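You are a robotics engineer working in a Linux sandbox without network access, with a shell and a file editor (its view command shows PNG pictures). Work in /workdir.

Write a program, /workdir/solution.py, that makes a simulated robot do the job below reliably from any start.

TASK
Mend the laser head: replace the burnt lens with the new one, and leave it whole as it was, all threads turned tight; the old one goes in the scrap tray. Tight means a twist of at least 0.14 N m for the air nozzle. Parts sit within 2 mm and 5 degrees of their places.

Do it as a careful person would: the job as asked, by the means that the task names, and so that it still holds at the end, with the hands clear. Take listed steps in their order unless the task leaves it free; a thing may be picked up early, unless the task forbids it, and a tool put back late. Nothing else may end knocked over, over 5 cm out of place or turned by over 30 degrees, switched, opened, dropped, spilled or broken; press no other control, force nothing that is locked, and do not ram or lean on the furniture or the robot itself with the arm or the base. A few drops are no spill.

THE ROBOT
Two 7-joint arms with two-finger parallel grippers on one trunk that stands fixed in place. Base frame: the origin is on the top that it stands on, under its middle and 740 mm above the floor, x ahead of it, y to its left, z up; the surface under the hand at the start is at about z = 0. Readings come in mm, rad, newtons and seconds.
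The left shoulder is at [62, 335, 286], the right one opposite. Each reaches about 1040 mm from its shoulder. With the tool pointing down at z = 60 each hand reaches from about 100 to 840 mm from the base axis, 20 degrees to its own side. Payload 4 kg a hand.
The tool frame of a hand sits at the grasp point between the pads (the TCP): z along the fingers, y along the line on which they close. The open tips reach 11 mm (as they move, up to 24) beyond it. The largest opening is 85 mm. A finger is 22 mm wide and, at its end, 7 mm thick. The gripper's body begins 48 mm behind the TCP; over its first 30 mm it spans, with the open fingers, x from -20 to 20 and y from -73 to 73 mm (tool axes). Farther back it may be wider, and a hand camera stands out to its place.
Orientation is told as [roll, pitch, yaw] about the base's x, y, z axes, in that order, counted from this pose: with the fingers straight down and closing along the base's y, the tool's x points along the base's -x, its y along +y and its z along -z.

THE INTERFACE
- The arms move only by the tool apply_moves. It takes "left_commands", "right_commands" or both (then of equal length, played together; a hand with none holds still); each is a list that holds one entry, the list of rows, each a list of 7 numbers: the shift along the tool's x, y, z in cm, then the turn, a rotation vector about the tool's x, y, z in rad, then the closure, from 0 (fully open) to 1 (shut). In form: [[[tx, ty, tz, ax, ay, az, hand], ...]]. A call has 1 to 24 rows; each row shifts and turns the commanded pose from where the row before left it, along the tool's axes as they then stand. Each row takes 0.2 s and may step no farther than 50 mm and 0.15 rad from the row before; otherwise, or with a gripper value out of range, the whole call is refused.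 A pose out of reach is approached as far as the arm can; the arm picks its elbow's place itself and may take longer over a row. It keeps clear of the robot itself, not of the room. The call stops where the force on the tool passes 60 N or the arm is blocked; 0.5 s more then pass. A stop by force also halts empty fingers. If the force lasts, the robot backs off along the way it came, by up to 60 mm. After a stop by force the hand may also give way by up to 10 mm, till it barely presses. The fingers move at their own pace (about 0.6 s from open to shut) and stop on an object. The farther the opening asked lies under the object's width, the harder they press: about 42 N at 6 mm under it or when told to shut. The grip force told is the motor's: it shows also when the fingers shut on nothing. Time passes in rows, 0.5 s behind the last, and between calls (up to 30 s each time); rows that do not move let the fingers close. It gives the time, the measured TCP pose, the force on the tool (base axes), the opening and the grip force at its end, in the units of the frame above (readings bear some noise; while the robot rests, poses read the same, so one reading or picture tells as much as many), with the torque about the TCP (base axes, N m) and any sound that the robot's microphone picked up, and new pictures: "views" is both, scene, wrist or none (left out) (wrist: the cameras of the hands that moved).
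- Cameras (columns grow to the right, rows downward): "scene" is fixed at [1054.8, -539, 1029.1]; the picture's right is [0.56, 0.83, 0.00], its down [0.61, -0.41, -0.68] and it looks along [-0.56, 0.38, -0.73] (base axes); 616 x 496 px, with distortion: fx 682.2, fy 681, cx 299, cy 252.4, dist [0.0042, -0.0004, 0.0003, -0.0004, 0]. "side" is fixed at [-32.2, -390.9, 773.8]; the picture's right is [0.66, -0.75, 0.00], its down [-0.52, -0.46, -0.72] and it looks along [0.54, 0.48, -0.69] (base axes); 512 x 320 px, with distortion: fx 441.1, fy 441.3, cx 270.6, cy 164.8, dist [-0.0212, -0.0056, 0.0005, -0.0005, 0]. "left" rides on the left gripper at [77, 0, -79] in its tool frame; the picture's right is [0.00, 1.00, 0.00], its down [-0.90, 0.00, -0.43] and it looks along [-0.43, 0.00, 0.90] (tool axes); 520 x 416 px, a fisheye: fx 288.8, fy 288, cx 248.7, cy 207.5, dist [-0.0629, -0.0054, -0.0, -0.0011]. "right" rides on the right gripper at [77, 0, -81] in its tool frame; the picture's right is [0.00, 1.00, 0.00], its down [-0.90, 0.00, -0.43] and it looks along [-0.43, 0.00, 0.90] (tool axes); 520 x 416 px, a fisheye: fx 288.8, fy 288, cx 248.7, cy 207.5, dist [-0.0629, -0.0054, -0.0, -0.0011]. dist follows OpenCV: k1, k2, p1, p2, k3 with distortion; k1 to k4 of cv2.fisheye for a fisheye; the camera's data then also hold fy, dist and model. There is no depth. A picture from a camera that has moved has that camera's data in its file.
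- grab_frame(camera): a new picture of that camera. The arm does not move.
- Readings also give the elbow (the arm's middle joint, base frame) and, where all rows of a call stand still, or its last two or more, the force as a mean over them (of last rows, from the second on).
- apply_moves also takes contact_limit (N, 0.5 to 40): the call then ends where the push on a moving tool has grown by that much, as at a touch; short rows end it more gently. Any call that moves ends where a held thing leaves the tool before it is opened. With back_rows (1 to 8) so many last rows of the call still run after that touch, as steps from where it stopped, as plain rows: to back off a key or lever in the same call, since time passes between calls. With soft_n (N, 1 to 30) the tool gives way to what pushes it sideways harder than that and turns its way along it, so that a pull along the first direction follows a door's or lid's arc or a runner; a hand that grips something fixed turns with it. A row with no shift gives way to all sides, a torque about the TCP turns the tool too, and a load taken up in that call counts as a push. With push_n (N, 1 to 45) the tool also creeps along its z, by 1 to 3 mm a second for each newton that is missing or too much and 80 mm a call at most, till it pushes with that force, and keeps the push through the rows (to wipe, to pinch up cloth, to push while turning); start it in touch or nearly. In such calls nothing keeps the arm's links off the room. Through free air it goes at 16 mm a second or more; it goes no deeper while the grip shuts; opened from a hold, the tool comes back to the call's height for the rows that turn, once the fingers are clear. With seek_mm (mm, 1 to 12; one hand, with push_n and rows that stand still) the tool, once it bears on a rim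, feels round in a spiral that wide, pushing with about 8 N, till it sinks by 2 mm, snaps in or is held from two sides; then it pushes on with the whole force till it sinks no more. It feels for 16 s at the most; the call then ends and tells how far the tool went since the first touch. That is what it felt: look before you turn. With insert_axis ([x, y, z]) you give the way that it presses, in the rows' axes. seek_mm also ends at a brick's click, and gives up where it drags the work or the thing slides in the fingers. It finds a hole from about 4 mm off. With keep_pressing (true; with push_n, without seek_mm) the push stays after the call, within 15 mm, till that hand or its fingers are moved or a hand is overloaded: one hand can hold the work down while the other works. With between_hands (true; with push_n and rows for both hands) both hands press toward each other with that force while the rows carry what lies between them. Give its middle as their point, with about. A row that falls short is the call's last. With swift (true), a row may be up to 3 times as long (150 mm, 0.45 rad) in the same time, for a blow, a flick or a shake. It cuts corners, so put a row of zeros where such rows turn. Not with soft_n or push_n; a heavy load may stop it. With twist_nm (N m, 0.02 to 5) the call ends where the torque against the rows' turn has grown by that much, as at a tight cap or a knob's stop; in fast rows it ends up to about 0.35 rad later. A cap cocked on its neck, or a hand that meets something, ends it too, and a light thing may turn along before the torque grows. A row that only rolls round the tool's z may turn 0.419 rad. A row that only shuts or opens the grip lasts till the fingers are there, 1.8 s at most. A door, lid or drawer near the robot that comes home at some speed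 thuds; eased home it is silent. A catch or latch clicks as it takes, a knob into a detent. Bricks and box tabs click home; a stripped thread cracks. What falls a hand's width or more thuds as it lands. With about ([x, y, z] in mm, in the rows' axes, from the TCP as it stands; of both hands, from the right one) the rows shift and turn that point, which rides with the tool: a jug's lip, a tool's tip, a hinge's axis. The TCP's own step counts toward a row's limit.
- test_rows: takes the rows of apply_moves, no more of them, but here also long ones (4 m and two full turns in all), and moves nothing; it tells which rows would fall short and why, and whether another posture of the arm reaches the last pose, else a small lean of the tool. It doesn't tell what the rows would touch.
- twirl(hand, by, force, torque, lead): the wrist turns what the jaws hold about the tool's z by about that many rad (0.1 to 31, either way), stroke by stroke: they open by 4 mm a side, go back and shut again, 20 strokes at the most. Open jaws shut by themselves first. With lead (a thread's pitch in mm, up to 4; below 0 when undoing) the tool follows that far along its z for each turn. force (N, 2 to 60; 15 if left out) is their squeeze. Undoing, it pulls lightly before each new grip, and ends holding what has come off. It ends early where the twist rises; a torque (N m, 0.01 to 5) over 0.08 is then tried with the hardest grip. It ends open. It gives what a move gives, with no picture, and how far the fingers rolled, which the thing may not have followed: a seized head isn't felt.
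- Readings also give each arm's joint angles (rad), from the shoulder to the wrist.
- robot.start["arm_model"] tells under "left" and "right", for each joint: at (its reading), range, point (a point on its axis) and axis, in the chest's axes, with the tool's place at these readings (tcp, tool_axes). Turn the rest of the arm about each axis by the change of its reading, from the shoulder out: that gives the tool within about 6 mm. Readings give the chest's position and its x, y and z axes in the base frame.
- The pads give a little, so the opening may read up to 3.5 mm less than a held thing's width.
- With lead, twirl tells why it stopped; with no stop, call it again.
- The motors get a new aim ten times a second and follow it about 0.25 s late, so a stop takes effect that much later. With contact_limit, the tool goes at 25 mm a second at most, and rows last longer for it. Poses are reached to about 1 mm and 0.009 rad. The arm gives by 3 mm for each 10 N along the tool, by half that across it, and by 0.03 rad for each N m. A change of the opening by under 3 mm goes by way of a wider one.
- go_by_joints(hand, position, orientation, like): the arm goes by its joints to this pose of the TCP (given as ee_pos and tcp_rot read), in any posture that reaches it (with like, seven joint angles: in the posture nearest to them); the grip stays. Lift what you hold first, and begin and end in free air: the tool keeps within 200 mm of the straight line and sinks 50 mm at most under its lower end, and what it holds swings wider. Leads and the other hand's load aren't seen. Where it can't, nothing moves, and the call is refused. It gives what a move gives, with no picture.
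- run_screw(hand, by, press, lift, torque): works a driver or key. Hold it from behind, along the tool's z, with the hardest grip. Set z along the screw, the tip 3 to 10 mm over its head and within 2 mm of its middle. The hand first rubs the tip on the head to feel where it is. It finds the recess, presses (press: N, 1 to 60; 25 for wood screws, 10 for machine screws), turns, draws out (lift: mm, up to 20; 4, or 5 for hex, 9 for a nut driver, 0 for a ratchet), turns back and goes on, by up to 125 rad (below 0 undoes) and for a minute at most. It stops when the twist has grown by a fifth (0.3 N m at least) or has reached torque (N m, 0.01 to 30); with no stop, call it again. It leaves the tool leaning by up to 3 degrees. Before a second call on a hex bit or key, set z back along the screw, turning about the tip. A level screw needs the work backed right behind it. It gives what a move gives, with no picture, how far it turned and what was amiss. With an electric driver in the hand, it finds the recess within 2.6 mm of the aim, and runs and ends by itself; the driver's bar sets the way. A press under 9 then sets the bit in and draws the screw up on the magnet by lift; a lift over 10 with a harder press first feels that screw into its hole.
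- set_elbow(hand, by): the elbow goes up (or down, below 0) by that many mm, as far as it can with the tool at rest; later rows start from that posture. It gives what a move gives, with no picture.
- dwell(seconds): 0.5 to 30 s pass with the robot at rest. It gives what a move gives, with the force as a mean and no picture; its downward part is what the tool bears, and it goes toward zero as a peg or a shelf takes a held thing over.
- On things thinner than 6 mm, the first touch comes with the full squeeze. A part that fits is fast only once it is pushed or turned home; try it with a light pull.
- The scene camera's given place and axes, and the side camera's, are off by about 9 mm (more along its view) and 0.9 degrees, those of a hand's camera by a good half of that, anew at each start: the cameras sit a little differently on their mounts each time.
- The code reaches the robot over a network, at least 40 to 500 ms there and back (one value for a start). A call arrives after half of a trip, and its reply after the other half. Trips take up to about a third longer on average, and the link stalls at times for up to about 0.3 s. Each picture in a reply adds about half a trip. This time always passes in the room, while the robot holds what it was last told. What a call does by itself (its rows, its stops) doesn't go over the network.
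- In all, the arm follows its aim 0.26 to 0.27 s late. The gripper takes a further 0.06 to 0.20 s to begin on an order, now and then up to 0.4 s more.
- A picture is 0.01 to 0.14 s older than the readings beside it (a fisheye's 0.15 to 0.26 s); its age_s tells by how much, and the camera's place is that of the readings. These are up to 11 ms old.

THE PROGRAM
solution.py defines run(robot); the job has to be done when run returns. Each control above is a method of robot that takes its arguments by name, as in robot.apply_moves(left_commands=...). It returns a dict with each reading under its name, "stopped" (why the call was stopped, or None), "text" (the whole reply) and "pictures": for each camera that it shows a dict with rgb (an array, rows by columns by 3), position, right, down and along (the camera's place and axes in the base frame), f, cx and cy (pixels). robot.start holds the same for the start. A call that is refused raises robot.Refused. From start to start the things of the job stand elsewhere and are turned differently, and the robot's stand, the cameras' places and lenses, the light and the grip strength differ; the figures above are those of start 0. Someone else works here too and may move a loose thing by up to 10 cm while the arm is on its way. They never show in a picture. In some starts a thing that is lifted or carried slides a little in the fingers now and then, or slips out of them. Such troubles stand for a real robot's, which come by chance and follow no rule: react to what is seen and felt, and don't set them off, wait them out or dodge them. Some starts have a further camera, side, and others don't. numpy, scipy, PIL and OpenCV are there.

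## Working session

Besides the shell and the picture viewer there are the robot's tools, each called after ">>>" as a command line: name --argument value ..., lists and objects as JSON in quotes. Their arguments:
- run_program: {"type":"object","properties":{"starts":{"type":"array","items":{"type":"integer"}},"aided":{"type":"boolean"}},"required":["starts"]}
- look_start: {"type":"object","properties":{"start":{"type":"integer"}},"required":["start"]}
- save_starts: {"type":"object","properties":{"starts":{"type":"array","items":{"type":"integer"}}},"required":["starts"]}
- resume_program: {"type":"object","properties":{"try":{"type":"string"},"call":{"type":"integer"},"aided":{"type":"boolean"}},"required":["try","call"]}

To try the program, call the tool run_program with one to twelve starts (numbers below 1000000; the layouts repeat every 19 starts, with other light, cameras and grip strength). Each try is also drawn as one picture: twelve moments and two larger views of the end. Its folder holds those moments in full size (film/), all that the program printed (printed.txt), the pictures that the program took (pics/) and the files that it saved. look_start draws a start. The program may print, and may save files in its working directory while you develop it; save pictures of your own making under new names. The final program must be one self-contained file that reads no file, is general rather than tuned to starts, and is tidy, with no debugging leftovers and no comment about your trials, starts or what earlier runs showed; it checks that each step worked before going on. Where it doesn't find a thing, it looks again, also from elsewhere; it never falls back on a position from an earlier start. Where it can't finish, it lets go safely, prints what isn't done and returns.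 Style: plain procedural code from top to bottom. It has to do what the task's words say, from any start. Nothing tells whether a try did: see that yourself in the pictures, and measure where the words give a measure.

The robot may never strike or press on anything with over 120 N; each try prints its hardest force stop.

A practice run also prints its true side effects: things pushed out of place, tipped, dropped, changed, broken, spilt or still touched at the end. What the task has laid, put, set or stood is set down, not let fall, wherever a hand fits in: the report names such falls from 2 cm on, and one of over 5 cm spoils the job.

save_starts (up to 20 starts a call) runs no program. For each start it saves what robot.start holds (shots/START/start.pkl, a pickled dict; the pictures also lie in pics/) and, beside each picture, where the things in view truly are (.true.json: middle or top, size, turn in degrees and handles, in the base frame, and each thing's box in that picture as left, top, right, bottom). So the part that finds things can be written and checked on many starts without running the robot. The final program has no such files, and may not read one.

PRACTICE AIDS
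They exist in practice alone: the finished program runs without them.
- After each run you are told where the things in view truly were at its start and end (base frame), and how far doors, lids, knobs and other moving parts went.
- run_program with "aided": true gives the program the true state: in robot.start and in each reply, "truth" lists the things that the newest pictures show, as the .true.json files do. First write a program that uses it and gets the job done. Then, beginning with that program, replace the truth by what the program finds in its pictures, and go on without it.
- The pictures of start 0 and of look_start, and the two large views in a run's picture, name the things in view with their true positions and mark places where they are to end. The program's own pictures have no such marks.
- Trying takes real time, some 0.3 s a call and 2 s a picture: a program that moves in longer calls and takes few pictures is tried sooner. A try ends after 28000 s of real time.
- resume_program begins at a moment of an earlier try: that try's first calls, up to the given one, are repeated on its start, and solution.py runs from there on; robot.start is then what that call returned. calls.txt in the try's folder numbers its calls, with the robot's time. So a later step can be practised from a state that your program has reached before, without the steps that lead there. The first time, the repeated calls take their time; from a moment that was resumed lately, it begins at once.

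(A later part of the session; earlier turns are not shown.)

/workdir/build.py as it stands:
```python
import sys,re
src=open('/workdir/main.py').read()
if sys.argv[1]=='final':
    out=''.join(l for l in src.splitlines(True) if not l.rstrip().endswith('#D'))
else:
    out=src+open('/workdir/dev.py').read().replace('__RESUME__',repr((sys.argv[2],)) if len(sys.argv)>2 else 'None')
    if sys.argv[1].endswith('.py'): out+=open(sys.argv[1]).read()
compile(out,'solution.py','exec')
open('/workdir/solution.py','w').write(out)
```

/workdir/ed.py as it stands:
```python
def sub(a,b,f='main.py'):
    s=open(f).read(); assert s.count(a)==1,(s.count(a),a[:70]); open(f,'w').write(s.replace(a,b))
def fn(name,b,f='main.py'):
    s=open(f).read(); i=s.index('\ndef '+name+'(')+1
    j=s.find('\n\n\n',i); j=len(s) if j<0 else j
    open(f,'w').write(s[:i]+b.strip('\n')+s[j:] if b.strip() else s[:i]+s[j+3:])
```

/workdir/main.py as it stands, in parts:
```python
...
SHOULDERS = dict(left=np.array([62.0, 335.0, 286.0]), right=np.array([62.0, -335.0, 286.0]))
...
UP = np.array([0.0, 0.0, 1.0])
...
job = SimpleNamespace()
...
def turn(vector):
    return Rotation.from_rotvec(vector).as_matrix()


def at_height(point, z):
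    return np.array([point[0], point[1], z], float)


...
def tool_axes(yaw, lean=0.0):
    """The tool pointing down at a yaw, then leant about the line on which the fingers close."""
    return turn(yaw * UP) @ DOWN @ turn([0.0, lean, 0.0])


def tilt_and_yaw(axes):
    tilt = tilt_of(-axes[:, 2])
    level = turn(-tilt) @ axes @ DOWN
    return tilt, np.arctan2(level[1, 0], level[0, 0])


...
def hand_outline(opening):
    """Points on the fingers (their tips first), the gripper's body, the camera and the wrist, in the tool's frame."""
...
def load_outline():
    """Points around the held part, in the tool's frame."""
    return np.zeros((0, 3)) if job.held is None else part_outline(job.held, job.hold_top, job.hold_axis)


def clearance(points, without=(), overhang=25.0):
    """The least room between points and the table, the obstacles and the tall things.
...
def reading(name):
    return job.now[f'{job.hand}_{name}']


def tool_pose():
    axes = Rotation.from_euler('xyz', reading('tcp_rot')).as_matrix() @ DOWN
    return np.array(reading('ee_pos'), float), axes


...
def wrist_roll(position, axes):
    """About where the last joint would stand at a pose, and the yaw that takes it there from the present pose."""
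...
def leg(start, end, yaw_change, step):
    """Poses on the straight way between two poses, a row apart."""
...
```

```bash
cd /workdir && sed -n 1,110p runs/058_start120/trace.txt | cut -c1-260; cat runs/058_start120/printed.txt | tail -40 | cut -c1-250
```

```text
297 go_by  {'hand': 'left', 'position': [429.18929334793137, 263.95056051841937, 876.0], 'orientation': [0.0, 1.14, 2.9504592675590993], 'like': [0.1911333860306938, 0.0, 0.0, 0.3, 0.0, 1.7, 0.0]} t 440.4 p [236.9, 28.8, 157.5] r [0.005, -0.004, 2.44] F [0.5, 
298 test every row is in reach
299 apply 24  t 446.5 p [230.0, 351.9, 157.9] r [-0.337, 0.524, -1.496] F [0.9, 0.1, 1.4] Tz -0.01 w 47.6 j7 1.08 el 546.5  J [1.2, 0.9, 0.2, 1.1, -0.9, 1.0, 1.1]
300 apply 8  t 448.9 p [226.0, 422.5, 75.3] r [-0.009, 0.753, -0.876] F [-0.4, -0.4, 0.6] Tz 0.0 w 47.6 j7 1.658 el 448.2  J [1.1, 1.2, 0.0, 0.9, -0.9, 1.0, 1.7]
301 dwell  {'seconds': 0.5} t 450.1 p [225.8, 422.6, 75.6] r [-0.009, 0.75, -0.874] F [-0.6, -0.3, 0.0] Tz 0.0 w 47.6 j7 1.658 el 452.8  J [1.1, 1.2, 0.0, 0.9, -0.9, 1.0, 1.7]
302 pic {}
303 apply 7  t 454.2 p [225.7, 420.4, 261.1] r [-0.009, 0.749, -0.876] F [-0.2, 0.2, -0.9] Tz -0.03 w 47.6 j7 1.367 el 518.4  J [1.1, 1.0, 0.1, 0.7, -0.8, 1.3, 1.4]
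304 go_by  {'hand': 'right', 'position': [330.0, -100.0, 300.0], 'orientation': [0.0, 0.0, -2.2], 'like': [0.0, 0.2, -0.8, 1.7, 0.1, 1.3, 0.0]} t 458.8 p [330.5, -100.0, 300.0] r [0.002, 0.003, -2.201] F [0.3, 0.3, 0.0] Tz 0.02 w 47.6 j7 0.079 el 697.3  J [0.0
305 go_by  {'hand': 'right', 'position': [413.3253946049197, -206.75622001166118, 876.0], 'orientation': [0.0, 1.14, 3.491592653589793], 'like': [0.35, 0.0, 0.0, 0.3, 0.0, 1.7, 0.0]} t 463.2 p [413.3, -207.2, 875.9] r [0.002, 1.141, -2.789] F [0.9, 0.7, 0.0] T
306 go_by  {'hand': 'left', 'position': [330.0, 100.0, 300.0], 'orientation': [0.0, 0.0, 2.2], 'like': [0.0, 0.2, -0.8, 1.7, 0.1, 1.3, 0.0]} t 467.6 p [329.7, 100.1, 299.7] r [0.003, 0.0, 2.198] F [-0.2, 0.6, 1.3] Tz -0.02 w 85.2 j7 0.077 el 699.2  J [0.0, 0.2
307 test every row is in reach
308 apply 19  t 473.1 p [48.6, 558.3, 170.9] r [-0.002, 0.004, 2.967] F [-0.6, 0.2, 0.6] Tz 0.0 w 48.1 j7 1.56 el 701.6  J [-0.0, -0.2, 1.5, 2.4, 0.2, 0.8, 1.6]
309 dwell  {'seconds': 0.5} t 474.2 p [48.5, 558.8, 171.0] r [-0.003, 0.002, 2.967] F [-0.8, 0.5, -0.6] Tz 0.01 w 48.1 j7 1.559 el 701.6  J [-0.0, -0.2, 1.5, 2.4, 0.2, 0.8, 1.6]
310 pic {}
311 test left hand would fall short: row 16, 17, 18, 19, 20, 21, 22 (row 16: joint 1, 4 at its end (1 is at the shoulder); short by 4.0 mm and 0.122 rad; no cl
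312 test left hand would fall short: row 17, 18, 19, 20, 21 (row 17: joint 4 at its end (1 is at the shoulder); short by 32.0 mm and 0.122 rad; no clear postur
313 test left hand would fall short: row 17, 18, 19, 20, 21 (row 17: joint 4 at its end (1 is at the shoulder); short by 31.0 mm and 0.105 rad; no clear postur
314 test left hand would fall short: row 16, 17, 18, 19, 20 (row 16: joint 4 at its end (1 is at the shoulder); short by 8.0 mm and 0.035 rad; no clear posture
315 test left hand would fall short: row 17, 18, 19, 20 (row 17: joint 4 at its end (1 is at the shoulder); short by 65.0 mm and 0.0 rad; no clear posture reac
316 test left hand would fall short: row 16, 17, 18, 19, 20 (row 16: joint 4 at its end (1 is at the shoulder); short by 19.0 mm and 0.07 rad; no clear posture
317 test left hand would fall short: row 9, 10, 11, 12, 13, 14, 15, 16, 17, 18 (row 9: joint 4 at its end (1 is at the shoulder); short by 8.0 mm and 0.105 rad
318 test left hand would fall short: row 18, 19, 20 (row 18: joint 4, 7 at its end (1 is at the shoulder); short by 32.0 mm and 0.0 rad; no clear posture reach
319 test left hand would fall short: row 18 (row 18: joint 4 at its end (1 is at the shoulder); short by 29.0 mm and 0.0 rad; another posture of the arm reache
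320 test left hand would fall short: row 17, 18, 19, 20 (row 17: joint 4 at its end (1 is at the shoulder); short by 67.0 mm and 0.0 rad; no clear posture reac
321 test left hand would fall short: row 18, 19, 20, 21, 22 (row 18: joint 1, 4 at its end (1 is at the shoulder); short by 35.0 mm and 0.122 rad; no clear pos
322 test every row is in reach
323 apply 1  t 480.7 p [48.5, 558.8, 171.0] r [-0.003, 0.002, 2.967] F [-0.9, -0.4, -0.1] Tz 0.01 w 70.6 j7 1.559 el 701.6  J [-0.0, -0.2, 1.5, 2.4, 0.2, 0.8, 1.6]
324 apply 24  t 486.2 p [102.6, 548.2, 170.4] r [-0.121, 0.094, -0.375] F [0.9, 0.1, -0.6] Tz -0.02 w 70.6 j7 -0.307 el 548.2  J [-0.1, 0.9, 2.0, 2.3, -0.7, 1.3, -0.3]
325 apply 9  t 488.7 p [117.0, 544.9, 122.2] r [0.0, 0.206, 0.522] F [0.0, 0.4, 0.3] Tz 0.03 w 70.6 j7 -0.991 el 409.5  J [-0.2, 1.3, 2.0, 2.4, -0.9, 1.5, -1.0]
326 apply 1  t 489.6 p [119.1, 543.9, 122.8] r [0.002, 0.196, 0.522] F [0.9, 0.3, 0.6] Tz -0.03 w 70.6 j7 -0.99 el 413.4  J [-0.2, 1.3, 2.0, 2.4, -0.9, 1.5, -1.0]
327 apply 20 {'contact_limit': 6.0} t 494.3 p [119.0, 543.9, 26.2] r [0.002, 0.197, 0.522] F [0.8, 0.6, 0.5] Tz -0.03 w 70.6 j7 -0.922 el 326.9  J [-0.3, 1.5, 1.8, 2.5, -1.2, 1.5, -0.9]
328 apply 1  t 495.2 p [118.8, 544.7, 27.5] r [0.002, 0.196, 0.522] F [0.3, -0.5, -1.7] Tz 0.0 w 70.6 j7 -0.916 el 322.0  J [-0.3, 1.5, 1.8, 2.5, -1.2, 1.5, -0.9]
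329 apply 1  t 496.4 p [118.6, 544.6, 27.5] r [0.002, 0.196, 0.522] F [-0.7, -0.5, 1.3] Tz -0.03 w 41.3 j7 -0.916 el 322.0  J [-0.3, 1.5, 1.8, 2.5, -1.2, 1.5, -0.9]
330 apply 3  t 497.7 p [118.7, 544.0, 52.8] r [0.002, 0.196, 0.522] F [0.4, -0.1, -0.4] Tz 0.03 w 41.3 j7 -0.93 el 351.9  J [-0.3, 1.4, 1.8, 2.5, -1.1, 1.5, -0.9]
331 test left hand would fall short: row 2, 3, 4, 5, 6, 7, 8, 9, 10, 11, 12, 13, 14, 15 (row 2: joint 4, 7 at its end (1 is at the shoulder); short by 30.0 mm 
332 test left hand would fall short: row 2, 3, 4, 5, 6, 7, 8, 9, 10, 11, 12, 13, 14, 15 (row 2: joint 4, 7 at its end (1 is at the shoulder); short by 30.0 mm 
333 test left hand would fall short: row 2, 3, 4, 5, 6, 7, 8, 9, 10, 11, 12, 13, 14, 15 (row 2: joint 4, 7 at its end (1 is at the shoulder); short by 30.0 mm 
334 test left hand would fall short: row 3, 4, 5, 6, 7, 8, 9, 10, 11, 12, 13, 14 (row 3: joint 4, 7 at its end (1 is at the shoulder); short by 54.0 mm and 0.1
335 test left hand would fall short: row 4, 5, 6, 7, 8, 9, 10, 11, 12, 13, 14, 15, 16, 17 (row 4: joint 4, 7 at its end (1 is at the shoulder); short by 21.0 m
336 test left hand would fall short: row 2, 3, 4, 5, 6, 7, 8, 9, 10, 11, 12, 13, 14, 15 (row 2: joint 4, 7 at its end (1 is at the shoulder); short by 30.0 mm 
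337 test left hand would fall short: row 2, 3, 4, 5, 6, 7, 8, 9, 10, 11, 12, 13, 14, 15 (row 2: joint 4, 7 at its end (1 is at the shoulder); short by 28.0 mm 
338 test left hand would fall short: row 2, 3, 4, 5, 6, 7, 8, 9, 10, 11, 12, 13, 14, 15 (row 2: joint 4, 7 at its end (1 is at the shoulder); short by 29.0 mm 
339 test left hand would fall short: row 3, 4, 5, 6, 7, 8, 9, 10, 11, 12, 13, 14 (row 3: joint 4, 7 at its end (1 is at the shoulder); short by 53.0 mm and 0.1
340 test left hand would fall short: row 4, 5, 6, 7, 8, 9, 10, 11, 12, 13, 14, 15, 16, 17, 18, 19 (row 4: joint 4, 7 at its end (1 is at the shoulder); short b
341 test left hand would fall short: row 4, 5, 6, 7, 8, 9, 10, 11, 12, 13, 14, 15, 16, 17, 18, 19, 20 (row 4: joint 4, 7 at its end (1 is at the shoulder); sho
342 test left hand would fall short: row 4, 5, 6, 7, 8, 9, 10, 11, 12, 13, 14, 15, 16, 17 (row 4: joint 4, 7 at its end (1 is at the shoulder); short by 21.0 m
343 test left hand would fall short: row 3, 4, 5, 6, 7, 8, 9, 10, 11, 12, 13, 14 (row 3: joint 4, 7 at its end (1 is at the shoulder); short by 55.0 mm and 0.1
344 test left hand would fall short: row 2, 3, 4, 5, 6, 7, 8, 9, 10, 11, 12, 13, 14, 15, 16 (row 2: joint 4, 7 at its end (1 is at the shoulder); short by 29.0
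345 test left hand would fall short: row 2, 3, 4, 5, 6, 7, 8, 9, 10, 11, 12, 13, 14, 15 (row 2: joint 4, 7 at its end (1 is at the shoulder); short by 28.0 mm 
346 test left hand would fall short: row 2, 3, 4, 5, 6, 7, 8, 9, 10, 11, 12, 13, 14, 15 (row 2: joint 4, 6 at its end (1 is at the shoulder); short by 47.0 mm 
347 test left hand would fall short: row 2, 3, 4, 5, 6, 7, 8, 9, 10, 11, 12, 13, 14, 15 (row 2: joint 4 at its end (1 is at the shoulder); short by 46.0 mm and
348 test left hand would fall short: row 4, 5, 6, 7, 8, 9, 10, 11, 12, 13, 14, 15, 16 (row 4: joint 4, 7 at its end (1 is at the shoulder); short by 20.0 mm an
349 test left hand would fall short: row 2, 3, 4, 5, 6, 7, 8, 9, 10, 11, 12, 13 (row 2: joint 4 at its end (1 is at the shoulder); short by 9.0 mm and 0.035 ra
350 test left hand would fall short: row 2, 3, 4, 5, 6, 7, 8, 9, 10, 11, 12, 13, 14 (row 2: joint 4 at its end (1 is at the shoulder); short by 18.0 mm and 0.0
351 test left hand would fall short: row 3, 4, 5, 6, 7, 8, 9, 10, 11, 12 (row 3: joint 4, 7 at its end (1 is at the shoulder); short by 50.0 mm and 0.087 rad; 
352 test left hand would fall short: row 2, 3, 4, 5, 6, 7, 8, 9, 10, 11, 12, 13, 14, 15, 16 (row 2: joint 4, 7 at its end (1 is at the shoulder); short by 29.0
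353 test left hand would fall short: row 2, 3, 4, 5, 6, 7, 8, 9, 10, 11, 12, 13, 14, 15 (row 2: joint 4, 7 at its end (1 is at the shoulder); short by 27.0 mm 
354 test left hand would fall short: row 4, 5, 6, 7, 8, 9, 10, 11, 12, 13, 14, 15, 16, 17 (row 4: joint 4, 7 at its end (1 is at the shoulder); short by 21.0 m
355 test left hand would fall short: row 2, 3, 4, 5, 6, 7, 8, 9, 10, 11, 12, 13, 14, 15 (row 2: joint 4, 6 at its end (1 is at the shoulder); short by 46.0 mm 
356 test left hand would fall short: row 2, 3, 4, 5, 6, 7, 8, 9, 10, 11, 12, 13, 14, 15, 16 (row 2: joint 4 at its end (1 is at the shoulder); short by 46.0 mm
357 test left hand would fall short: row 2, 3, 4, 5, 6, 7, 8, 9, 10, 11, 12, 13, 14 (row 2: joint 4 at its end (1 is at the shoulder); short by 31.0 mm and 0.1
358 test left hand would fall short: row 4, 5, 6, 7, 8, 9, 10, 11, 12, 13, 14, 15, 16 (row 4: joint 4, 7 at its end (1 is at the shoulder); short by 18.0 mm an
359 test left hand would fall short: row 2, 3, 4, 5, 6, 7, 8, 9, 10, 11, 12, 13, 14, 15 (row 2: joint 4 at its end (1 is at the shoulder); short by 18.0 mm and
360 test left hand would fall short: row 2, 3, 4, 5, 6, 7, 8, 9, 10, 11, 12, 13, 14, 15, 16 (row 2: joint 4, 7 at its end (1 is at the shoulder); short by 29.0
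361 test left hand would fall short: row 2, 3, 4, 5, 6, 7, 8, 9, 10, 11, 12, 13, 14, 15 (row 2: joint 4, 6 at its end (1 is at the shoulder); short by 19.0 mm 
362 test left hand would fall short: row 4, 5, 6, 7, 8, 9, 10, 11, 12, 13, 14, 15, 16, 17, 18, 19 (row 4: joint 4, 7 at its end (1 is at the shoulder); short b
363 test left hand would fall short: row 4, 5, 6, 7, 8, 9, 10, 11, 12, 13, 14, 15, 16 (row 4: joint 4, 7 at its end (1 is at the shoulder); short by 20.0 mm an
364 test left hand would fall short: row 2, 3, 4, 5, 6, 7, 8, 9, 10, 11, 12, 13, 14, 15 (row 2: joint 4, 6 at its end (1 is at the shoulder); short by 49.0 mm 
365 test left hand would fall short: row 3, 4, 5, 6, 7, 8, 9, 10, 11 (row 3: joint 4, 7 at its end (1 is at the shoulder); short by 50.0 mm and 0.087 rad; anot
366 test left hand would fall short: row 2, 3, 4, 5, 6, 7, 8, 9, 10, 11, 12, 13, 14, 15 (row 2: joint 4, 6 at its end (1 is at the shoulder); short by 18.0 mm 
367 test left hand would fall short: row 4, 5, 6, 7, 8, 9, 10, 11, 12, 13, 14, 15 (row 4: joint 4, 7 at its end (1 is at the shoulder); short by 15.0 mm and 0.
368 test left hand would fall short: row 2, 3, 4, 5, 6, 7, 8, 9, 10, 11, 12, 13, 14, 15, 16 (row 2: joint 4, 7 at its end (1 is at the shoulder); short by 26.0
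369 test left hand would fall short: row 3, 4, 5, 6, 7, 8, 9, 10, 11, 12, 13, 14, 15 (row 3: joint 4, 6 at its end (1 is at the shoulder); short by 43.0 mm and
370 test left hand would fall short: row 4, 5, 6, 7, 8, 9, 10, 11, 12, 13, 14, 15 (row 4: joint 4, 7 at its end (1 is at the shoulder); short by 11.0 mm and 0.
371 test left hand would fall short: row 3, 4, 5, 6, 7, 8, 9, 10, 11, 12, 13, 14, 15, 16 (row 3: joint 4, 7 at its end (1 is at the shoulder); short by 57.0 mm
372 test left hand would fall short: row 2, 3, 4, 5, 6, 7, 8, 9, 10, 11, 12, 13, 14, 15 (row 2: joint 4, 7 at its end (1 is at the shoulder); short by 26.0 mm 
373 test left hand would fall short: row 2, 3, 4, 5, 6, 7, 8, 9, 10, 11, 12, 13, 14, 15, 16 (row 2: joint 4, 7 at its end (1 is at the shoulder); short by 29.0
374 test left hand would fall short: row 4, 5, 6, 7, 8, 9, 10, 11, 12, 13, 14, 15 (row 4: joint 4, 7 at its end (1 is at the shoulder); short by 19.0 mm and 0.
375 test left hand would fall short: row 3, 4, 5, 6, 7, 8, 9, 10, 11, 12, 13, 14, 15, 16, 17, 18, 19, 20, 21, 22 (row 3: joint 4 at its end (1 is at the should
376 test left hand would fall short: row 2, 3, 4, 5, 6, 7, 8, 9, 10, 11, 12, 13, 14, 15 (row 2: joint 4, 6 at its end (1 is at the shoulder); short by 17.0 mm 
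377 test left hand would fall short: row 3, 4, 5, 6, 7, 8, 9, 10, 11, 12, 13, 14, 15 (row 3: joint 4, 7 at its end (1 is at the shoulder); short by 21.0 mm and
378 test left hand would fall short: row 2, 3, 4, 5, 6, 7, 8, 9, 10, 11, 12, 13, 14, 15 (row 2: joint 4 at its end (1 is at the shoulder); short by 18.0 mm and
379 test left hand would fall short: row 3, 4, 5, 6, 7, 8, 9, 10, 11, 15 (row 3: joint 4, 7 at its end (1 is at the shoulder); short by 49.0 mm and 0.07 rad; a
380 test left hand would fall short: row 4, 5, 6, 7, 8, 9, 10, 11, 12, 13, 14, 15 (row 4: joint 4, 7 at its end (1 is at the shoulder); short by 11.0 mm and 0.
381 test left hand would fall short: row 2, 3, 4, 5, 6, 7, 8, 9, 10, 11, 12, 13, 14, 15 (row 2: joint 4, 7 at its end (1 is at the shoulder); short by 7.0 mm a
382 test left hand would fall short: row 2, 3, 4, 5, 6, 7, 8, 9, 10, 11, 12, 13, 14, 15, 16 (row 2: joint 4, 7 at its end (1 is at the shoulder); short by 29.0
383 test left hand would fall short: row 4, 5, 6, 7, 8, 9, 10, 11, 12, 13, 14 (row 4: joint 4, 7 at its end (1 is at the shoulder); short by 16.0 mm and 0.035 
384 test left hand would fall short: row 3, 4, 5, 6, 7, 8, 9, 10, 11, 12, 13 (row 3: joint 4, 7 at its end (1 is at the shoulder); short by 22.0 mm and 0.105 r
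385 test left hand would fall short: row 2, 3, 4, 5, 6, 7, 8, 9, 10, 11, 12, 13, 14, 15, 16 (row 2: joint 4, 7 at its end (1 is at the shoulder); short by 25.0
386 test left hand would fall short: row 2, 3, 4, 5, 6, 7, 8, 9, 10, 11, 12, 13, 14, 15, 16 (row 2: joint 4 at its end (1 is at the shoulder); short by 44.0 mm
387 test left hand would fall short: row 2, 3, 4, 5, 6, 7, 8, 9, 10, 11, 12, 13, 14, 15, 16 (row 2: joint 4 at its end (1 is at the shoulder); short by 20.0 mm
388 test left hand would fall short: row 2, 3, 4, 5, 6, 7, 8, 9, 10, 11, 12, 13, 14, 15 (row 2: joint 4 at its end (1 is at the shoulder); short by 18.0 mm and
389 test left hand would fall short: row 2, 3, 4, 5, 6, 7, 8, 9, 10, 11, 12, 13, 14, 15, 16 (row 2: joint 4, 7 at its end (1 is at the shoulder); short by 29.0
390 test left hand would fall short: row 2, 3, 4, 5, 6, 7, 8, 9, 10, 11, 12, 13, 14, 15 (row 2: joint 4 at its end (1 is at the shoulder); short by 23.0 mm and
391 apply 7  t 520.6 p [118.4, 546.0, 259.8] r [0.002, 0.196, 0.522] F [-0.4, 0.5, -1.2] Tz -0.01 w 41.3 j7 -1.087 el 490.7  J [-0.1, 1.0, 2.3, 2.1, -0.6, 1.7, -1.1]
392 test left hand would fall short: row 4 (row 4: the arm would meet the robot's body; short by 10.0 mm and 0.017 rad; another posture of the arm reaches the 
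393 test left hand would fall short: row 5 (row 5: the arm would meet the robot's body; short by 59.0 mm and 0.175 rad; another posture of the arm reaches the 
394 test left hand would fall short: row 4 (row 4: the arm would meet the robot's body; short by 19.0 mm and 0.035 rad; another posture of the arm reaches the 
395 test every row is in reach
396 apply 24  t 528.5 p [190.2, 352.0, 259.0] r [-0.002, 0.148, 0.0] F [0.4, 0.3, -1.0] Tz 0.01 w 32.6 j7 -2.227 el 645.2 stopped in row 10 (left hand): the held thing left the tool; the commanded pose is now the measured one J [1.7, 0.5, 2.5, 2.3, -0.2, 1.4, 
397 go_by  {'hand': 'left', 'position': [330.0, 100.0, 300.0], 'orientation': [0.0, 0.0, 2.2], 'like': [0.0, 0.2, -0.8, 1.7, 0.1, 1.3, 0.0]} t 537.6 p [330.0, 99.7, 300.1] r [-0.004, -0.001, 2.204] F [0.1, -1.6, -0.5] Tz 0.01 w 32.6 j7 0.065 el 698.4  J [0.0, 
398 go_by  {'hand': 'left', 'position': [413.3253946049197, 206.75622001166118, 876.0], 'orientation': [0.0, 1.14, 2.791592653589793], 'like': [0.35, 0.0, 0.0, 0.3, 0.0, 1.7, 0.0]} t 542.0 p [412.5, 207.0, 875.8] r [0.009, 1.142, 2.798] F [-0.1, 1.0, -0.8] Tz 
399 go_by  {'hand': 'right', 'position': [330.0, -100.0, 300.0], 'orientation': [0.0, 0.0, -2.2], 'like': [0.0, 0.2, -0.8, 1.7, 0.1, 1.3, 0.0]} t 546.4 p [330.2, -100.2, 299.9] r [0.002, 0.002, -2.203] F [-0.9, 0.5, 0.9] Tz 0.01 w 47.6 j7 0.082 el 698.6  J [0.
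400 apply 1  t 547.3 p [330.1, -100.1, 300.0] r [0.002, 0.002, -2.203] F [0.0, 0.5, 0.0] Tz -0.01 w 47.6 j7 0.082 el 698.6  J [0.1, 0.2, -0.8, 1.7, 0.1, 1.3, 0.1]
401 apply 4  t 548.8 p [330.7, -100.5, 330.0] r [0.002, 0.002, -2.203] F [-0.1, -0.6, -0.4] Tz 0.0 w 47.6 j7 0.106 el 702.8  J [0.1, 0.2, -0.8, 1.6, 0.1, 1.4, 0.1]
402 test every row is in reach
403 apply 7  t 551.2 p [190.8, -26.9, 252.6] r [-0.002, -0.003, -2.262] F [-0.8, 0.4, 1.1] Tz -0.01 w 47.6 j7 -0.489 el 699.0  J [0.4, 0.2, -0.9, 1.9, 0.2, 1.1, -0.5]
404 dwell  {'seconds': 0.5} t 552.4 p [191.1, -26.8, 252.7] r [-0.002, -0.003, -2.262] F [-0.2, -0.6, -0.6] Tz 0.01 w 47.6 j7 -0.487 el 697.0  J [0.4, 0.2, -0.9, 1.9, 0.2, 1.1, -0.5]
405 pic {}
406 test every row is in reach
 302 HAND left
 302 STRAIGHTEN [1.098, 1.171, 0.005, 0.89, -0.883, 0.963, 1.658]
 305 STRAIGHTEN [0.243, -0.019, 0.117, 0.344, -0.061, 1.676, 0.021]
 330 HAND right
 390 STRAIGHTEN [-0.255, 1.4, 1.84, 2.452, -1.1, 1.487, -0.93]
A try to fit the air nozzle failed: it found no way there; nothing moved.
 391 HAND right
 396 SOUND ['heard: thud']
 396 STOP stopped in row 10 (left hand): the held thing left the tool; the commanded pose is now the measured one
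 396 SLIPPED air nozzle [190.2 352.  259. ] 32.600
 396 MISHAP see where the parts are
 396 HAND right
 396 STRAIGHTEN [1.686, 0.538, 2.468, 2.272, -0.216, 1.41, -2.227]
 398 STRAIGHTEN [0.021, -0.009, -0.236, 0.33, -0.086, 1.681, 0.028]
 405 ON HEAD air nozzle [239.    16.92 160.     0.     0.  ] 7.105 0.805
 409 ON HEAD air ring [237.65  28.72 115.     0.     0.  ] 5.529 0.946
 430 HAND left
 430 STRAIGHTEN [0.99, 1.171, -0.944, 0.785, 0.728, 1.129, 0.347]
 433 STRAIGHTEN [0.037, -0.012, -0.211, 0.337, -0.099, 1.677, 0.028]
 447 HAND right
 454 STRAIGHTEN [1.583, 1.255, 0.623, 0.874, 0.079, 1.874, -2.337]
 457 STRAIGHTEN [0.112, -0.005, -0.154, 0.321, -0.08, 1.688, 0.024]
The laser head is mended.
 533 end t 782.200 real 368
```

View /workdir/runs/058_start120/film.png

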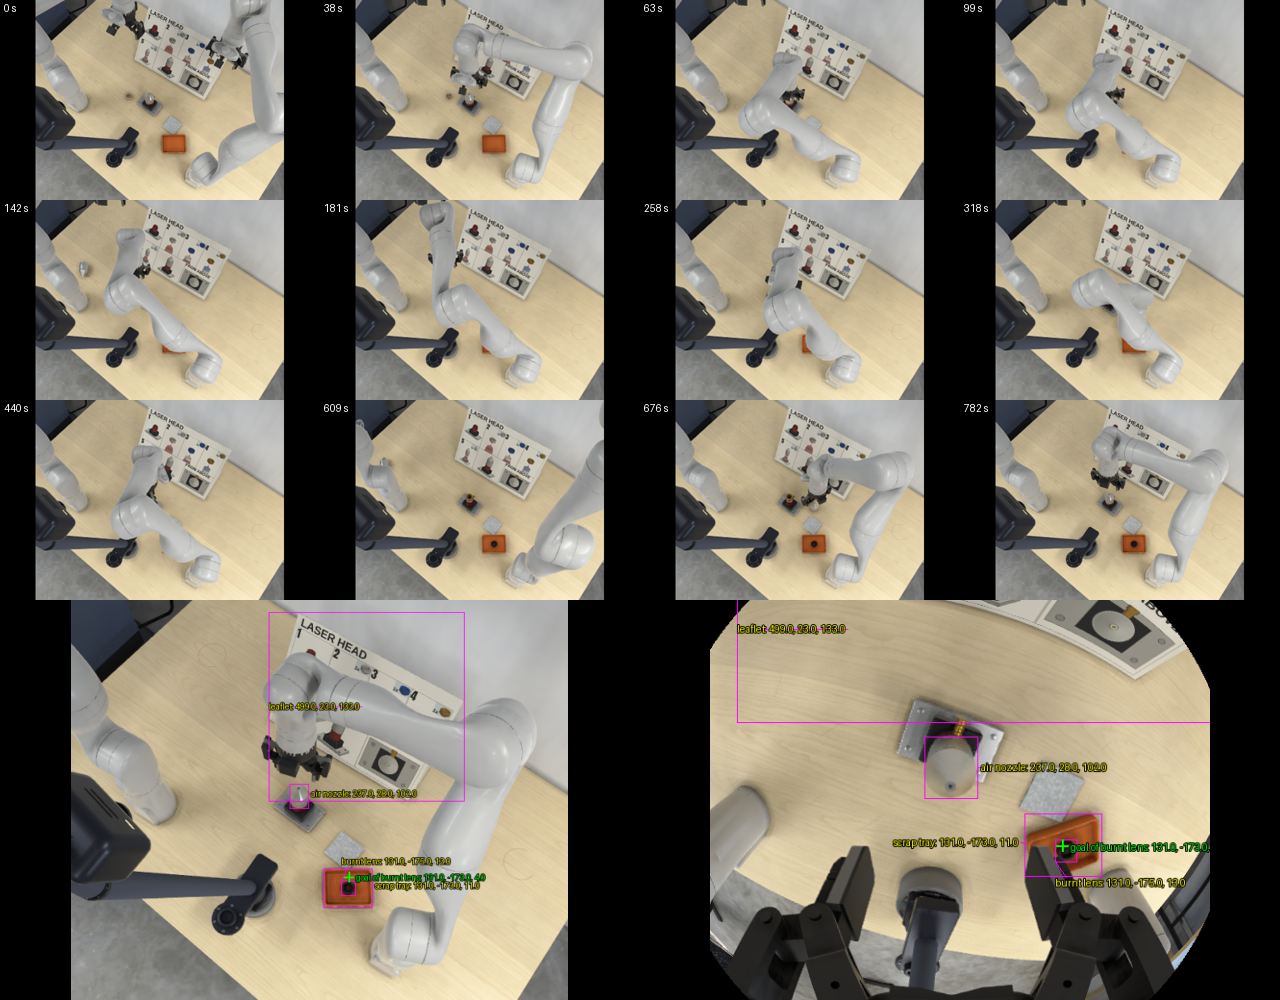

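```bash
cd /workdir && cp main.py main_v9a.py && cat > p1.py <<'EOF'
from ed import *
fn('leg', '''def leg(start, end, yaw_change, step, bulge=np.zeros(3)):
    """Poses on the way between two poses, a row apart. The way is straight but for a bulge at its middle."""
    (tilt, yaw), tilt_end = tilt_and_yaw(start[1]), tilt_and_yaw(end[1])[0]
    angle = abs(yaw_change) + np.linalg.norm(tilt_end - tilt)
    length = np.linalg.norm(end[0] - start[0]) + np.pi * np.linalg.norm(bulge)
    count = int(max(length / step, angle / 0.135)) + 1
    return [(start[0] + share * (end[0] - start[0]) + np.sin(np.pi * share) * bulge,
             turn(tilt + share * (tilt_end - tilt)) @ tool_axes(yaw + share * yaw_change))
            for share in np.arange(1, count + 1) / count]
''')
fn('route', '''def detour(start, end):
    """The bulge that takes a wide swing round the shoulder instead of close past it."""
    offsets = [at_height(place - SHOULDERS[job.hand], 0.0) for place in (start, end)]
    outward = sum(offset / np.linalg.norm(offset) for offset in offsets)
    if np.linalg.norm(outward) > 1.6:
        return np.zeros(3)
    outward /= np.linalg.norm(outward)
    return max(380 - np.mean(offsets, 0) @ outward, 0) * outward


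def route(position, axes):
    """The lowest way up, across and down to a pose that keeps the hand and its load clear."""
    here, axes_here = tool_pose()
    outline = np.concatenate([hand_outline(reading('grip_width')), load_outline()])
    yaw_change, bulge = wrist_roll(position, axes)[1], detour(here, position)
    across = leg((at_height(here, 0.0), axes_here), (at_height(position, 0.0), axes), yaw_change, 15.0, bulge)
    points = np.concatenate([place + outline @ turned.T for place, turned in across])
    levels = np.arange(max(min(here[2], 300), position[2]), max(position[2], 330) + 1, 15)
    level = levels[np.argmax([min(clearance(points + level * UP, overhang=110.0), 12.0) for level in levels])]
    start, end = (at_height(here, level), axes_here), (at_height(position, level), axes)
    step = 40.0 if job.held is None else 30.0
    return (leg((here, axes_here), start, 0.0, step) + leg(start, end, yaw_change, step, bulge)
            + leg(end, (position, axes), 0.0, step))
''')
EOF
python p1.py && diff main_v9a.py main.py; awk 'length>120 && !/#D$/' main.py; python build.py dev /workdir/runs/054_start120/state_296.pkl
```

```text
430,431c430,431
< def leg(start, end, yaw_change, step):
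<     """Poses on the straight way between two poses, a row apart."""
---
> def leg(start, end, yaw_change, step, bulge=np.zeros(3)):
>     """Poses on the way between two poses, a row apart. The way is straight but for a bulge at its middle."""
434,435c434,436
<     count = int(max(np.linalg.norm(end[0] - start[0]) / step, angle / 0.135)) + 1
<     return [(start[0] + share * (end[0] - start[0]),
---
>     length = np.linalg.norm(end[0] - start[0]) + np.pi * np.linalg.norm(bulge)
>     count = int(max(length / step, angle / 0.135)) + 1
>     return [(start[0] + share * (end[0] - start[0]) + np.sin(np.pi * share) * bulge,
527a529,538
> def detour(start, end):
>     """The bulge that takes a wide swing round the shoulder instead of close past it."""
>     offsets = [at_height(place - SHOULDERS[job.hand], 0.0) for place in (start, end)]
>     outward = sum(offset / np.linalg.norm(offset) for offset in offsets)
>     if np.linalg.norm(outward) > 1.6:
>         return np.zeros(3)
>     outward /= np.linalg.norm(outward)
>     return max(380 - np.mean(offsets, 0) @ outward, 0) * outward
> 
> 
532,533c543,544
<     yaw_change = wrist_roll(position, axes)[1]
<     across = leg((at_height(here, 0.0), axes_here), (at_height(position, 0.0), axes), yaw_change, 15.0)
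---
>     yaw_change, bulge = wrist_roll(position, axes)[1], detour(here, position)
>     across = leg((at_height(here, 0.0), axes_here), (at_height(position, 0.0), axes), yaw_change, 15.0, bulge)
539c550
<     return (leg((here, axes_here), start, 0.0, step) + leg(start, end, yaw_change, step)
---
>     return (leg((here, axes_here), start, 0.0, step) + leg(start, end, yaw_change, step, bulge)
```

>>> resume_program --try "054_start120" --call 296

```text
start 120: the program ran to its end; ended at 3210 s after 1626 calls; force stops 0; side effects: none; picture: runs/059_start120/film.png
truly, at the start (base frame, mm): new lens middle [217.0, 138.0, 9.0], turned 120.0 degrees; air nozzle middle [237.0, 28.0, 102.0], turned -96.0 degrees; head scrap top [131.0, -173.0, 4.0], turned -57.0 degrees; leaflet middle [498.0, 23.0, 133.0], turned -90.0 degrees
truly, at the end (base frame, mm): new lens middle [178.0, 38.0, 15.0], turned 40.0 degrees; spacer ring middle [139.0, 34.0, 15.0], turned 37.0 degrees; air ring middle [70.0, 18.0, 15.0], turned -140.0 degrees; air nozzle middle [189.0, 137.0, 21.0], turned -100.0 degrees; burnt lens middle [131.0, -175.0, 13.0], turned -176.0 degrees; head scrap top [131.0, -173.0, 4.0], turned -57.0 degrees
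ILED new lens [ 0.24 -0.15  0.53] 48.200
 492 GRASP FAILED new lens [ 0.38 -0.24  0.53] 48.700
 505 GRASP FAILED new lens [ 0.27 -0.03  0.43] 48.200
 520 GRASP FAILED new lens [-0.22 -0.06  0.43] 48.900
 536 GRASP FAILED new lens [-0.18  0.06 -0.57] 49.000
 537 HAND left
 537 STRAIGHTEN [0.37, 1.216, -1.213, 1.454, -2.498, -1.169, 1.449]
 540 STRAIGHTEN [0.072, 0.003, -0.204, 0.302, -0.072, 1.7, 0.024]
 562 GRASP FAILED new lens [-0.11 -0.2   0.03] 48.300
 563 STRAIGHTEN [1.513, 0.473, 0.054, 2.454, 0.831, 0.597, -2.77]
 577 GRASP FAILED new lens [-0.43 -0.22  0.2 ] 48.100
 591 GRASP FAILED new lens [-0.02  1.41 30.93] 48.100
 592 STRAIGHTEN [2.468, 0.878, 0.689, 2.478, 0.719, 0.546, -2.754]
 607 GRASP FAILED new lens [ 0.33 -0.04  0.1 ] 48.600
 738 GRASP FAILED new lens [ 0.46 -0.38  1.1 ] 48.500
 795 GRASP FAILED new lens [ 0.14  0.27 -0.32] 47.800
A try to fit the new lens failed: the new lens could not be picked up.
 796 HAND right
 796 STRAIGHTEN [0.826, 0.456, -0.677, 2.393, 1.07, 0.496, 1.248]
 799 STRAIGHTEN [0.0, 0.003, -0.288, 0.307, -0.056, 1.696, 0.023]
 951 HAND left
 951 STRAIGHTEN [0.234, 0.122, 0.36, 1.833, -0.052, 1.196, 1.361]
 953 STRAIGHTEN [0.01, 0.007, -0.262, 0.297, -0.073, 1.703, 0.023]
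1047 STRAIGHTEN [1.009, 0.738, 0.103, 2.023, -0.881, 1.012, 2.772]
1118 STRAIGHTEN [0.497, -1.061, -0.684, 2.351, -0.735, 1.388, 0.435]
A try to fit the new lens failed: a place is out of reach.
1120 HAND right
1120 STRAIGHTEN [-0.003, 0.22, -0.859, 1.717, 0.173, 1.286, 0.054]
1122 STRAIGHTEN [0.019, -0.009, -0.232, 0.328, -0.093, 1.681, 0.03]
1272 HAND left
1272 STRAIGHTEN [1.564, 0.25, 0.237, 2.073, -0.08, 0.827, -0.579]
1275 STRAIGHTEN [0.017, -0.005, -0.25, 0.321, -0.077, 1.686, 0.024]
1420 STRAIGHTEN [0.904, 0.674, 0.169, 2.381, -1.243, 0.878, 3.061]
1442 GRASP FAILED new lens [-0.05  3.49 -0.6 ] 47.500
1573 STRAIGHTEN [1.121, 0.733, 0.393, 2.173, -1.103, 1.1, 2.969]
A try to fit the new lens failed: the new lens was not found.
1598 HAND right
1598 STRAIGHTEN [0.782, 0.553, -0.97, 1.539, 0.482, 1.096, -0.07]
1600 STRAIGHTEN [0.058, 0.007, -0.229, 0.295, -0.058, 1.705, 0.019]
1758 HAND left
1758 STRAIGHTEN [0.354, 0.304, -0.597, 2.313, -0.298, 0.639, 1.929]
1761 STRAIGHTEN [0.065, 0.002, -0.216, 0.305, -0.063, 1.698, 0.023]
A try to fit the new lens failed: the new lens was not found.
Not done: see where the parts are; fit the new lens; fit the spacer; fit the air ring; fit the air nozzle; turn the air nozzle tight.
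1922 end t 3209.400 real 2697
```

```bash
cd /workdir && cat runs/059_start120/log.txt | cut -c1-200 | sed -n 1,130p
```

```text
 297 park left [429.5, 263.8, 875.9] [62.6, 332.6, 709.0] None
 297 == fit the air nozzle t 440.400 real 5
 298   pose [226.84 421.83  76.67] yaw -0.873 tilt [0.57 0.48] cost 37.063 rank 0 room 14.422
 302   see air nozzle [150.43 526.71  74.     0.     0.  ] edge 7.725 match 0.748
 302   fallen [ 90.04 521.82  21.     1.04  -1.18] 3.557
 302 HAND left
 302 STRAIGHTEN [1.098, 1.166, 0.003, 0.904, -0.894, 0.949, 1.67]
 305 park right [413.6, -207.4, 876.0] [55.3, -335.5, 704.2] None
 305 STRAIGHTEN [0.243, 0.0, 0.119, 0.304, -0.061, 1.705, 0.021]
 307   pose [ 48.83 558.48 170.  ] yaw 2.967 tilt [ 0. -0.] cost 0.385 rank 0 room 20.000
 311   see air nozzle [134.95 557.99  74.     0.     0.  ] edge 6.621 match 0.917
 311   fallen [ 90.49 525.99  21.     0.86  -1.32] 3.295
 320   pose [119.   544.51  27.73] yaw 0.524 tilt [-0.1   0.17] cost 243.930 rank 8 room 20.000
 329   grip air nozzle 41.200 37.400 hold [31.93 -0.   14.26] 1.775 [0.7, 0.1, -0.4]
 330 HAND right
 331   pose [316.49 114.8   44.5 ] yaw -1.745 tilt [ 0.2  -0.04] cost 51.005 rank 0 room 28.003
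 336   set down -0.102 0.600
 338 STRAIGHTEN [0.625, 0.494, -0.288, 2.054, 0.41, 0.787, -2.606]
 341 park left [413.7, 206.5, 875.8] [57.1, 336.7, 706.9] None
 341 STRAIGHTEN [-0.012, -0.003, -0.267, 0.318, -0.091, 1.688, 0.03]
 343   pose [271.63  58.07 170.  ] yaw -2.269 tilt [ 0. -0.] cost 0.032 rank 0 room 36.000
 346   see air nozzle [282.27  84.25  74.     0.     0.  ] edge 7.474 match 0.514
 346   fallen [324.87 148.2   21.    -1.55   0.26] 2.943
 346   tray [ 139.56 -164.07] [103.59 114.4 ] 32.735 11212.000
 347   pose [319.34 114.65  28.46] yaw -1.745 tilt [-0.49  0.09] cost 41.286 rank 0 room 20.000
 354   grip air nozzle 41.100 41.200 hold [33.64 -0.   -9.52] 1.076 [0.4, 0.7, 0.9]
 358   pose [289.28 -83.25  40.44] yaw -1.396 tilt [0.98 0.17] cost 52.177 rank 2 room 37.354
 359 STOP stopped in row 18 (right hand): the held thing left the tool; the commanded pose is now the measured one
 359 SLIPPED air nozzle [290.3 -75.5 126.4] 32.800
 359 MISHAP fit the air nozzle
 359 == see where the parts are t 573.100 real 109
 362   pose [249.52 -40.3  252.  ] yaw -1.396 tilt [ 0. -0.] cost 0.004 rank 0 room 87.000
 365 ON HEAD air nozzle [231.73  18.32 160.     0.     0.  ] 7.257 0.805
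 365   is_at air ring [-0.19 -0.6   0.  ] edge 5.615 colour 1.000
 366   pose [249.52 -40.3  221.  ] yaw -1.396 tilt [ 0. -0.] cost 0.002 rank 0 room 87.000
 369 ON HEAD air ring [237.02  28.95 115.     0.     0.  ] 5.513 0.966
 370   pose [237.02  28.95 129.5 ] yaw -1.396 tilt [ 0. -0.] cost 0.001 rank 0 room 68.175
 374   two views [237.01  28.24 109.02   0.     0.  ] 7.088 match 0.951 rim 0.605
 375   pose [ 300.73 -132.61  170.  ] yaw -1.396 tilt [ 0. -0.] cost 0.000 rank 0 room 48.000
 378   see air nozzle [ 170.37 -185.98   74.      0.      0.  ] edge 6.121 match 0.643
 378   fallen [ 196.25 -155.21   21.      1.56   -0.2 ] 2.048
 379   pose [272.16 -68.94 280.  ] yaw -1.396 tilt [ 0. -0.] cost 0.001 rank 0 room 80.000
 382   see air nozzle [ 110.44 -124.15   74.      0.      0.  ] edge 6.077 match 0.643
 382   fallen [192.75  -8.14  21.    -0.11  -1.57] 2.197
 383   pose [ 316.16 -248.94  280.  ] yaw -1.396 tilt [ 0. -0.] cost 0.001 rank 0 room 48.000
 386   see air nozzle [ 157.57 -222.68   74.      0.      0.  ] edge 7.530 match 0.665
 386   fallen [ 167.88 -132.43   21.     -0.15   -1.56] 2.234
 387   pose [204.16 -44.94 280.  ] yaw -1.396 tilt [ 0. -0.] cost 0.002 rank 0 room 84.257
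 390   see air nozzle [  98.22 -120.95   74.      0.      0.  ] edge 7.208 match 0.644
 390   fallen [298.67  80.9   21.     1.57  -0.09] 3.324
 391   pose [312.91  48.91 170.  ] yaw -1.396 tilt [ 0. -0.] cost 0.001 rank 0 room 36.000
 394   see air nozzle [241.91  89.92  74.     0.     0.  ] edge 8.376 match 0.677
 394   fallen [298.13  80.32  21.     1.57  -0.04] 3.000
 394 == fit the air nozzle t 624.900 real 161
 395   pose [311.2   48.37 170.  ] yaw -1.396 tilt [ 0. -0.] cost 0.000 rank 0 room 36.000
 398   see air nozzle [241.85  89.07  74.     0.     0.  ] edge 8.129 match 0.673
 398   fallen [298.53  79.74  21.     1.57  -0.03] 2.790
 399   pose [299.18 113.73  27.33] yaw -1.571 tilt [ 0.75 -0.  ] cost 181.819 rank 0 room -2.638
 405   grip air nozzle 41.600 41.700 hold [-29.94  -0.   -18.37] -0.826 [0.5, 0.4, -0.4]
 407   pose [193.46 136.    43.8 ] yaw 3.142 tilt [-0.   -0.75] cost 52.519 rank 0 room 21.767
 410   set down 0.078 0.500
 412 == see where the parts are t 662.800 real 193
 415   pose [167.36  28.64 221.  ] yaw 3.142 tilt [ 0. -0.] cost 0.002 rank 0 room 70.807
 418 ON HEAD air ring None 0.000 0.000
 418   cocked [233.86  16.64 110.    -0.     1.57] 0.000
 419   pose [167.36  28.64 209.  ] yaw 3.142 tilt [ 0. -0.] cost 0.001 rank 0 room 70.807
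 422 ON HEAD spacer None 0.000 0.000
 422   cocked [233.86  16.64  98.    -0.     1.57] 0.000
 423   pose [167.36  28.64 197.  ] yaw 3.142 tilt [ 0. -0.] cost 0.001 rank 0 room 70.807
 426 ON HEAD new lens None 0.000 0.000
 426   cocked [228.54   7.18  86.     0.84   1.33] 1.236
 427   pose [167.36  28.64 170.  ] yaw 3.142 tilt [ 0. -0.] cost 0.003 rank 0 room 70.807
 430   see new lens None edge 0.000 match 0.000
 430   fallen [217.91 153.49  15.    -0.38  -1.52] 3.580
 431   pose [156.16 151.43 170.  ] yaw 3.142 tilt [ 0. -0.] cost 0.001 rank 0 room 53.131
 434   see new lens None edge 0.000 match 0.000
 434   fallen [218.66 143.72  15.     0.08  -1.57] 3.433
 434   tray [ 136.77 -161.05] [ 99.85 119.26] 33.690 11132.000
 435   pose [167.36  28.64 170.  ] yaw 3.142 tilt [ 0. -0.] cost 0.001 rank 0 room 70.807
 438   see spacer [135.26  33.52  17.     0.     0.  ] edge 7.160 match 0.557
 438   fallen [134.59  39.17  15.    -1.37  -0.77] 3.833
 439   pose [114.8   97.53 170.  ] yaw 1.920 tilt [ 0. -0.] cost 0.612 rank 0 room 25.530
 442   see spacer [138.24  34.75  17.     0.     0.  ] edge 5.056 match 0.483
 442   fallen [134.02  39.63  15.    -1.33  -0.84] 3.961
 443   pose [213.42  94.42 170.  ] yaw 1.920 tilt [ 0. -0.] cost 0.001 rank 0 room 72.000
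 446   see air ring [67.74 19.94 17.    0.    0.  ] edge 6.669 match 0.840
 447   pose [133.55  98.37 152.7 ] yaw 0.873 tilt [-0.15  0.13] cost 8.524 rank 0 room 26.691
 450   see air ring [68.8  20.93 17.    0.    0.  ] edge 5.492 match 0.509
 450   fallen [64.74 24.05 15.   -1.18 -1.04] 3.216
 450 == fit the new lens t 712.100 real 243
 451   pose [272.14 197.75 170.  ] yaw 0.873 tilt [ 0. -0.] cost 0.002 rank 0 room 84.000
 454   see new lens None edge 0.000 match 0.000
 454   fallen [219.73 145.45  15.    -0.01  -1.57] 3.305
 455   pose [215.12 145.41  31.67] yaw 0.000 tilt [ 0.  -0.5] cost 164.933 rank 0 room -12.386
 462   grip new lens 41.800 42.200 hold [ 4.93  0.   17.49] 1.067 [1.6, 0.2, 3.5]
 463 GRASP FAILED new lens [ 0.48 -0.71 -0.17] 48.600
 465   pose [298.23 145.38 170.  ] yaw 0.000 tilt [ 0. -0.] cost 0.001 rank 0 room 76.000
 468   see new lens None edge 0.000 match 0.000
 468   fallen [219.31 147.9   15.     0.01  -1.57] 3.460
 469   pose [208.06 145.15  25.27] yaw -2.967 tilt [ 0.17 -0.98] cost 220.591 rank 0 room -10.204
 477   grip new lens 39.900 41.600 hold [-2.59 -0.   15.08] -0.569 [-0.4, 0.0, -1.1]
 478 GRASP FAILED new lens [ 0.24 -0.15  0.53] 48.200
 480   pose [158.87 135.8  170.  ] yaw -2.967 tilt [ 0. -0.] cost 0.002 rank 0 room 65.821
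 483   see new lens None edge 0.000 match 0.000
 483   fallen [217.49 148.75  15.     0.29  -1.54] 4.300
 483   tray [ 136.26 -161.97] [ 99.26 120.29] 32.735 11180.000
 484   pose [214.02 145.04  31.67] yaw 0.524 tilt [ 0.25 -0.43] cost 228.862 rank 0 room -6.870
 491   grip new lens 40.300 41.200 hold [ 4.28  0.   17.29] 1.066 [1.0, 0.4, 1.4]
 492 GRASP FAILED new lens [ 0.38 -0.24  0.53] 48.700
 494   pose [286.46 185.35 170.  ] yaw 0.524 tilt [ 0. -0.] cost 0.001 rank 0 room 84.000
 497   see new lens None edge 0.000 match 0.000
 497   fallen [217.96 145.07  15.     0.81  -1.35] 3.322
 498   pose [213.93 142.83  31.67] yaw 0.524 tilt [ 0.25 -0.43] cost 227.462 rank 0 room -9.073
 504   grip new lens 40.500 41.200 hold [ 4.41 -0.   17.08] 1.070 [-1.3, -0.1, 0.5]
 505 GRASP FAILED new lens [ 0.27 -0.03  0.43] 48.200
 507   pose [285.86 184.45 170.  ] yaw 0.524 tilt [ 0. -0.] cost 0.001 rank 0 room 84.000
 510   see new lens None edge 0.000 match 0.000
 510   fallen [239.87 136.48  15.    -0.71   1.4 ] 3.595
 511   pose [244.42 137.56  31.67] yaw -2.793 tilt [-0.17  0.47] cost 207.644 rank 0 room -13.424
 519   grip new lens 40.300 41.700 hold [ 4.36 -0.   17.21] 1.072 [-0.2, 0.6, 0.9]
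 520 GRASP FAILED new lens [-0.22 -0.06  0.43] 48.900
 522   pose [166.52 108.69 170.  ] yaw -2.793 tilt [ 0. -0.] cost 0.003 rank 0 room 72.000
 525   see new lens None edge 0.000 match 0.000
 525   fallen [239.5  132.26  15.    -0.57   1.46] 3.721
 525   tray [ 136.14 -163.28] [100.4  118.71] 33.690 11164.000
 526   pose [244.28 129.04  31.67] yaw 2.967 tilt [0.09 0.49] cost 249.367 rank 0 room -0.876
 535   grip new lens 20.700 0.100 hold [ 3.22 -0.   16.58] 1.076 [-0.4, 0.0, 0.1]
 536 GRASP FAILED new lens [-0.18  0.06 -0.57] 49.000
 537 HAND left
 537 STRAIGHTEN [0.37, 1.216, -1.213, 1.454, -2.498, -1.169, 1.449]
```

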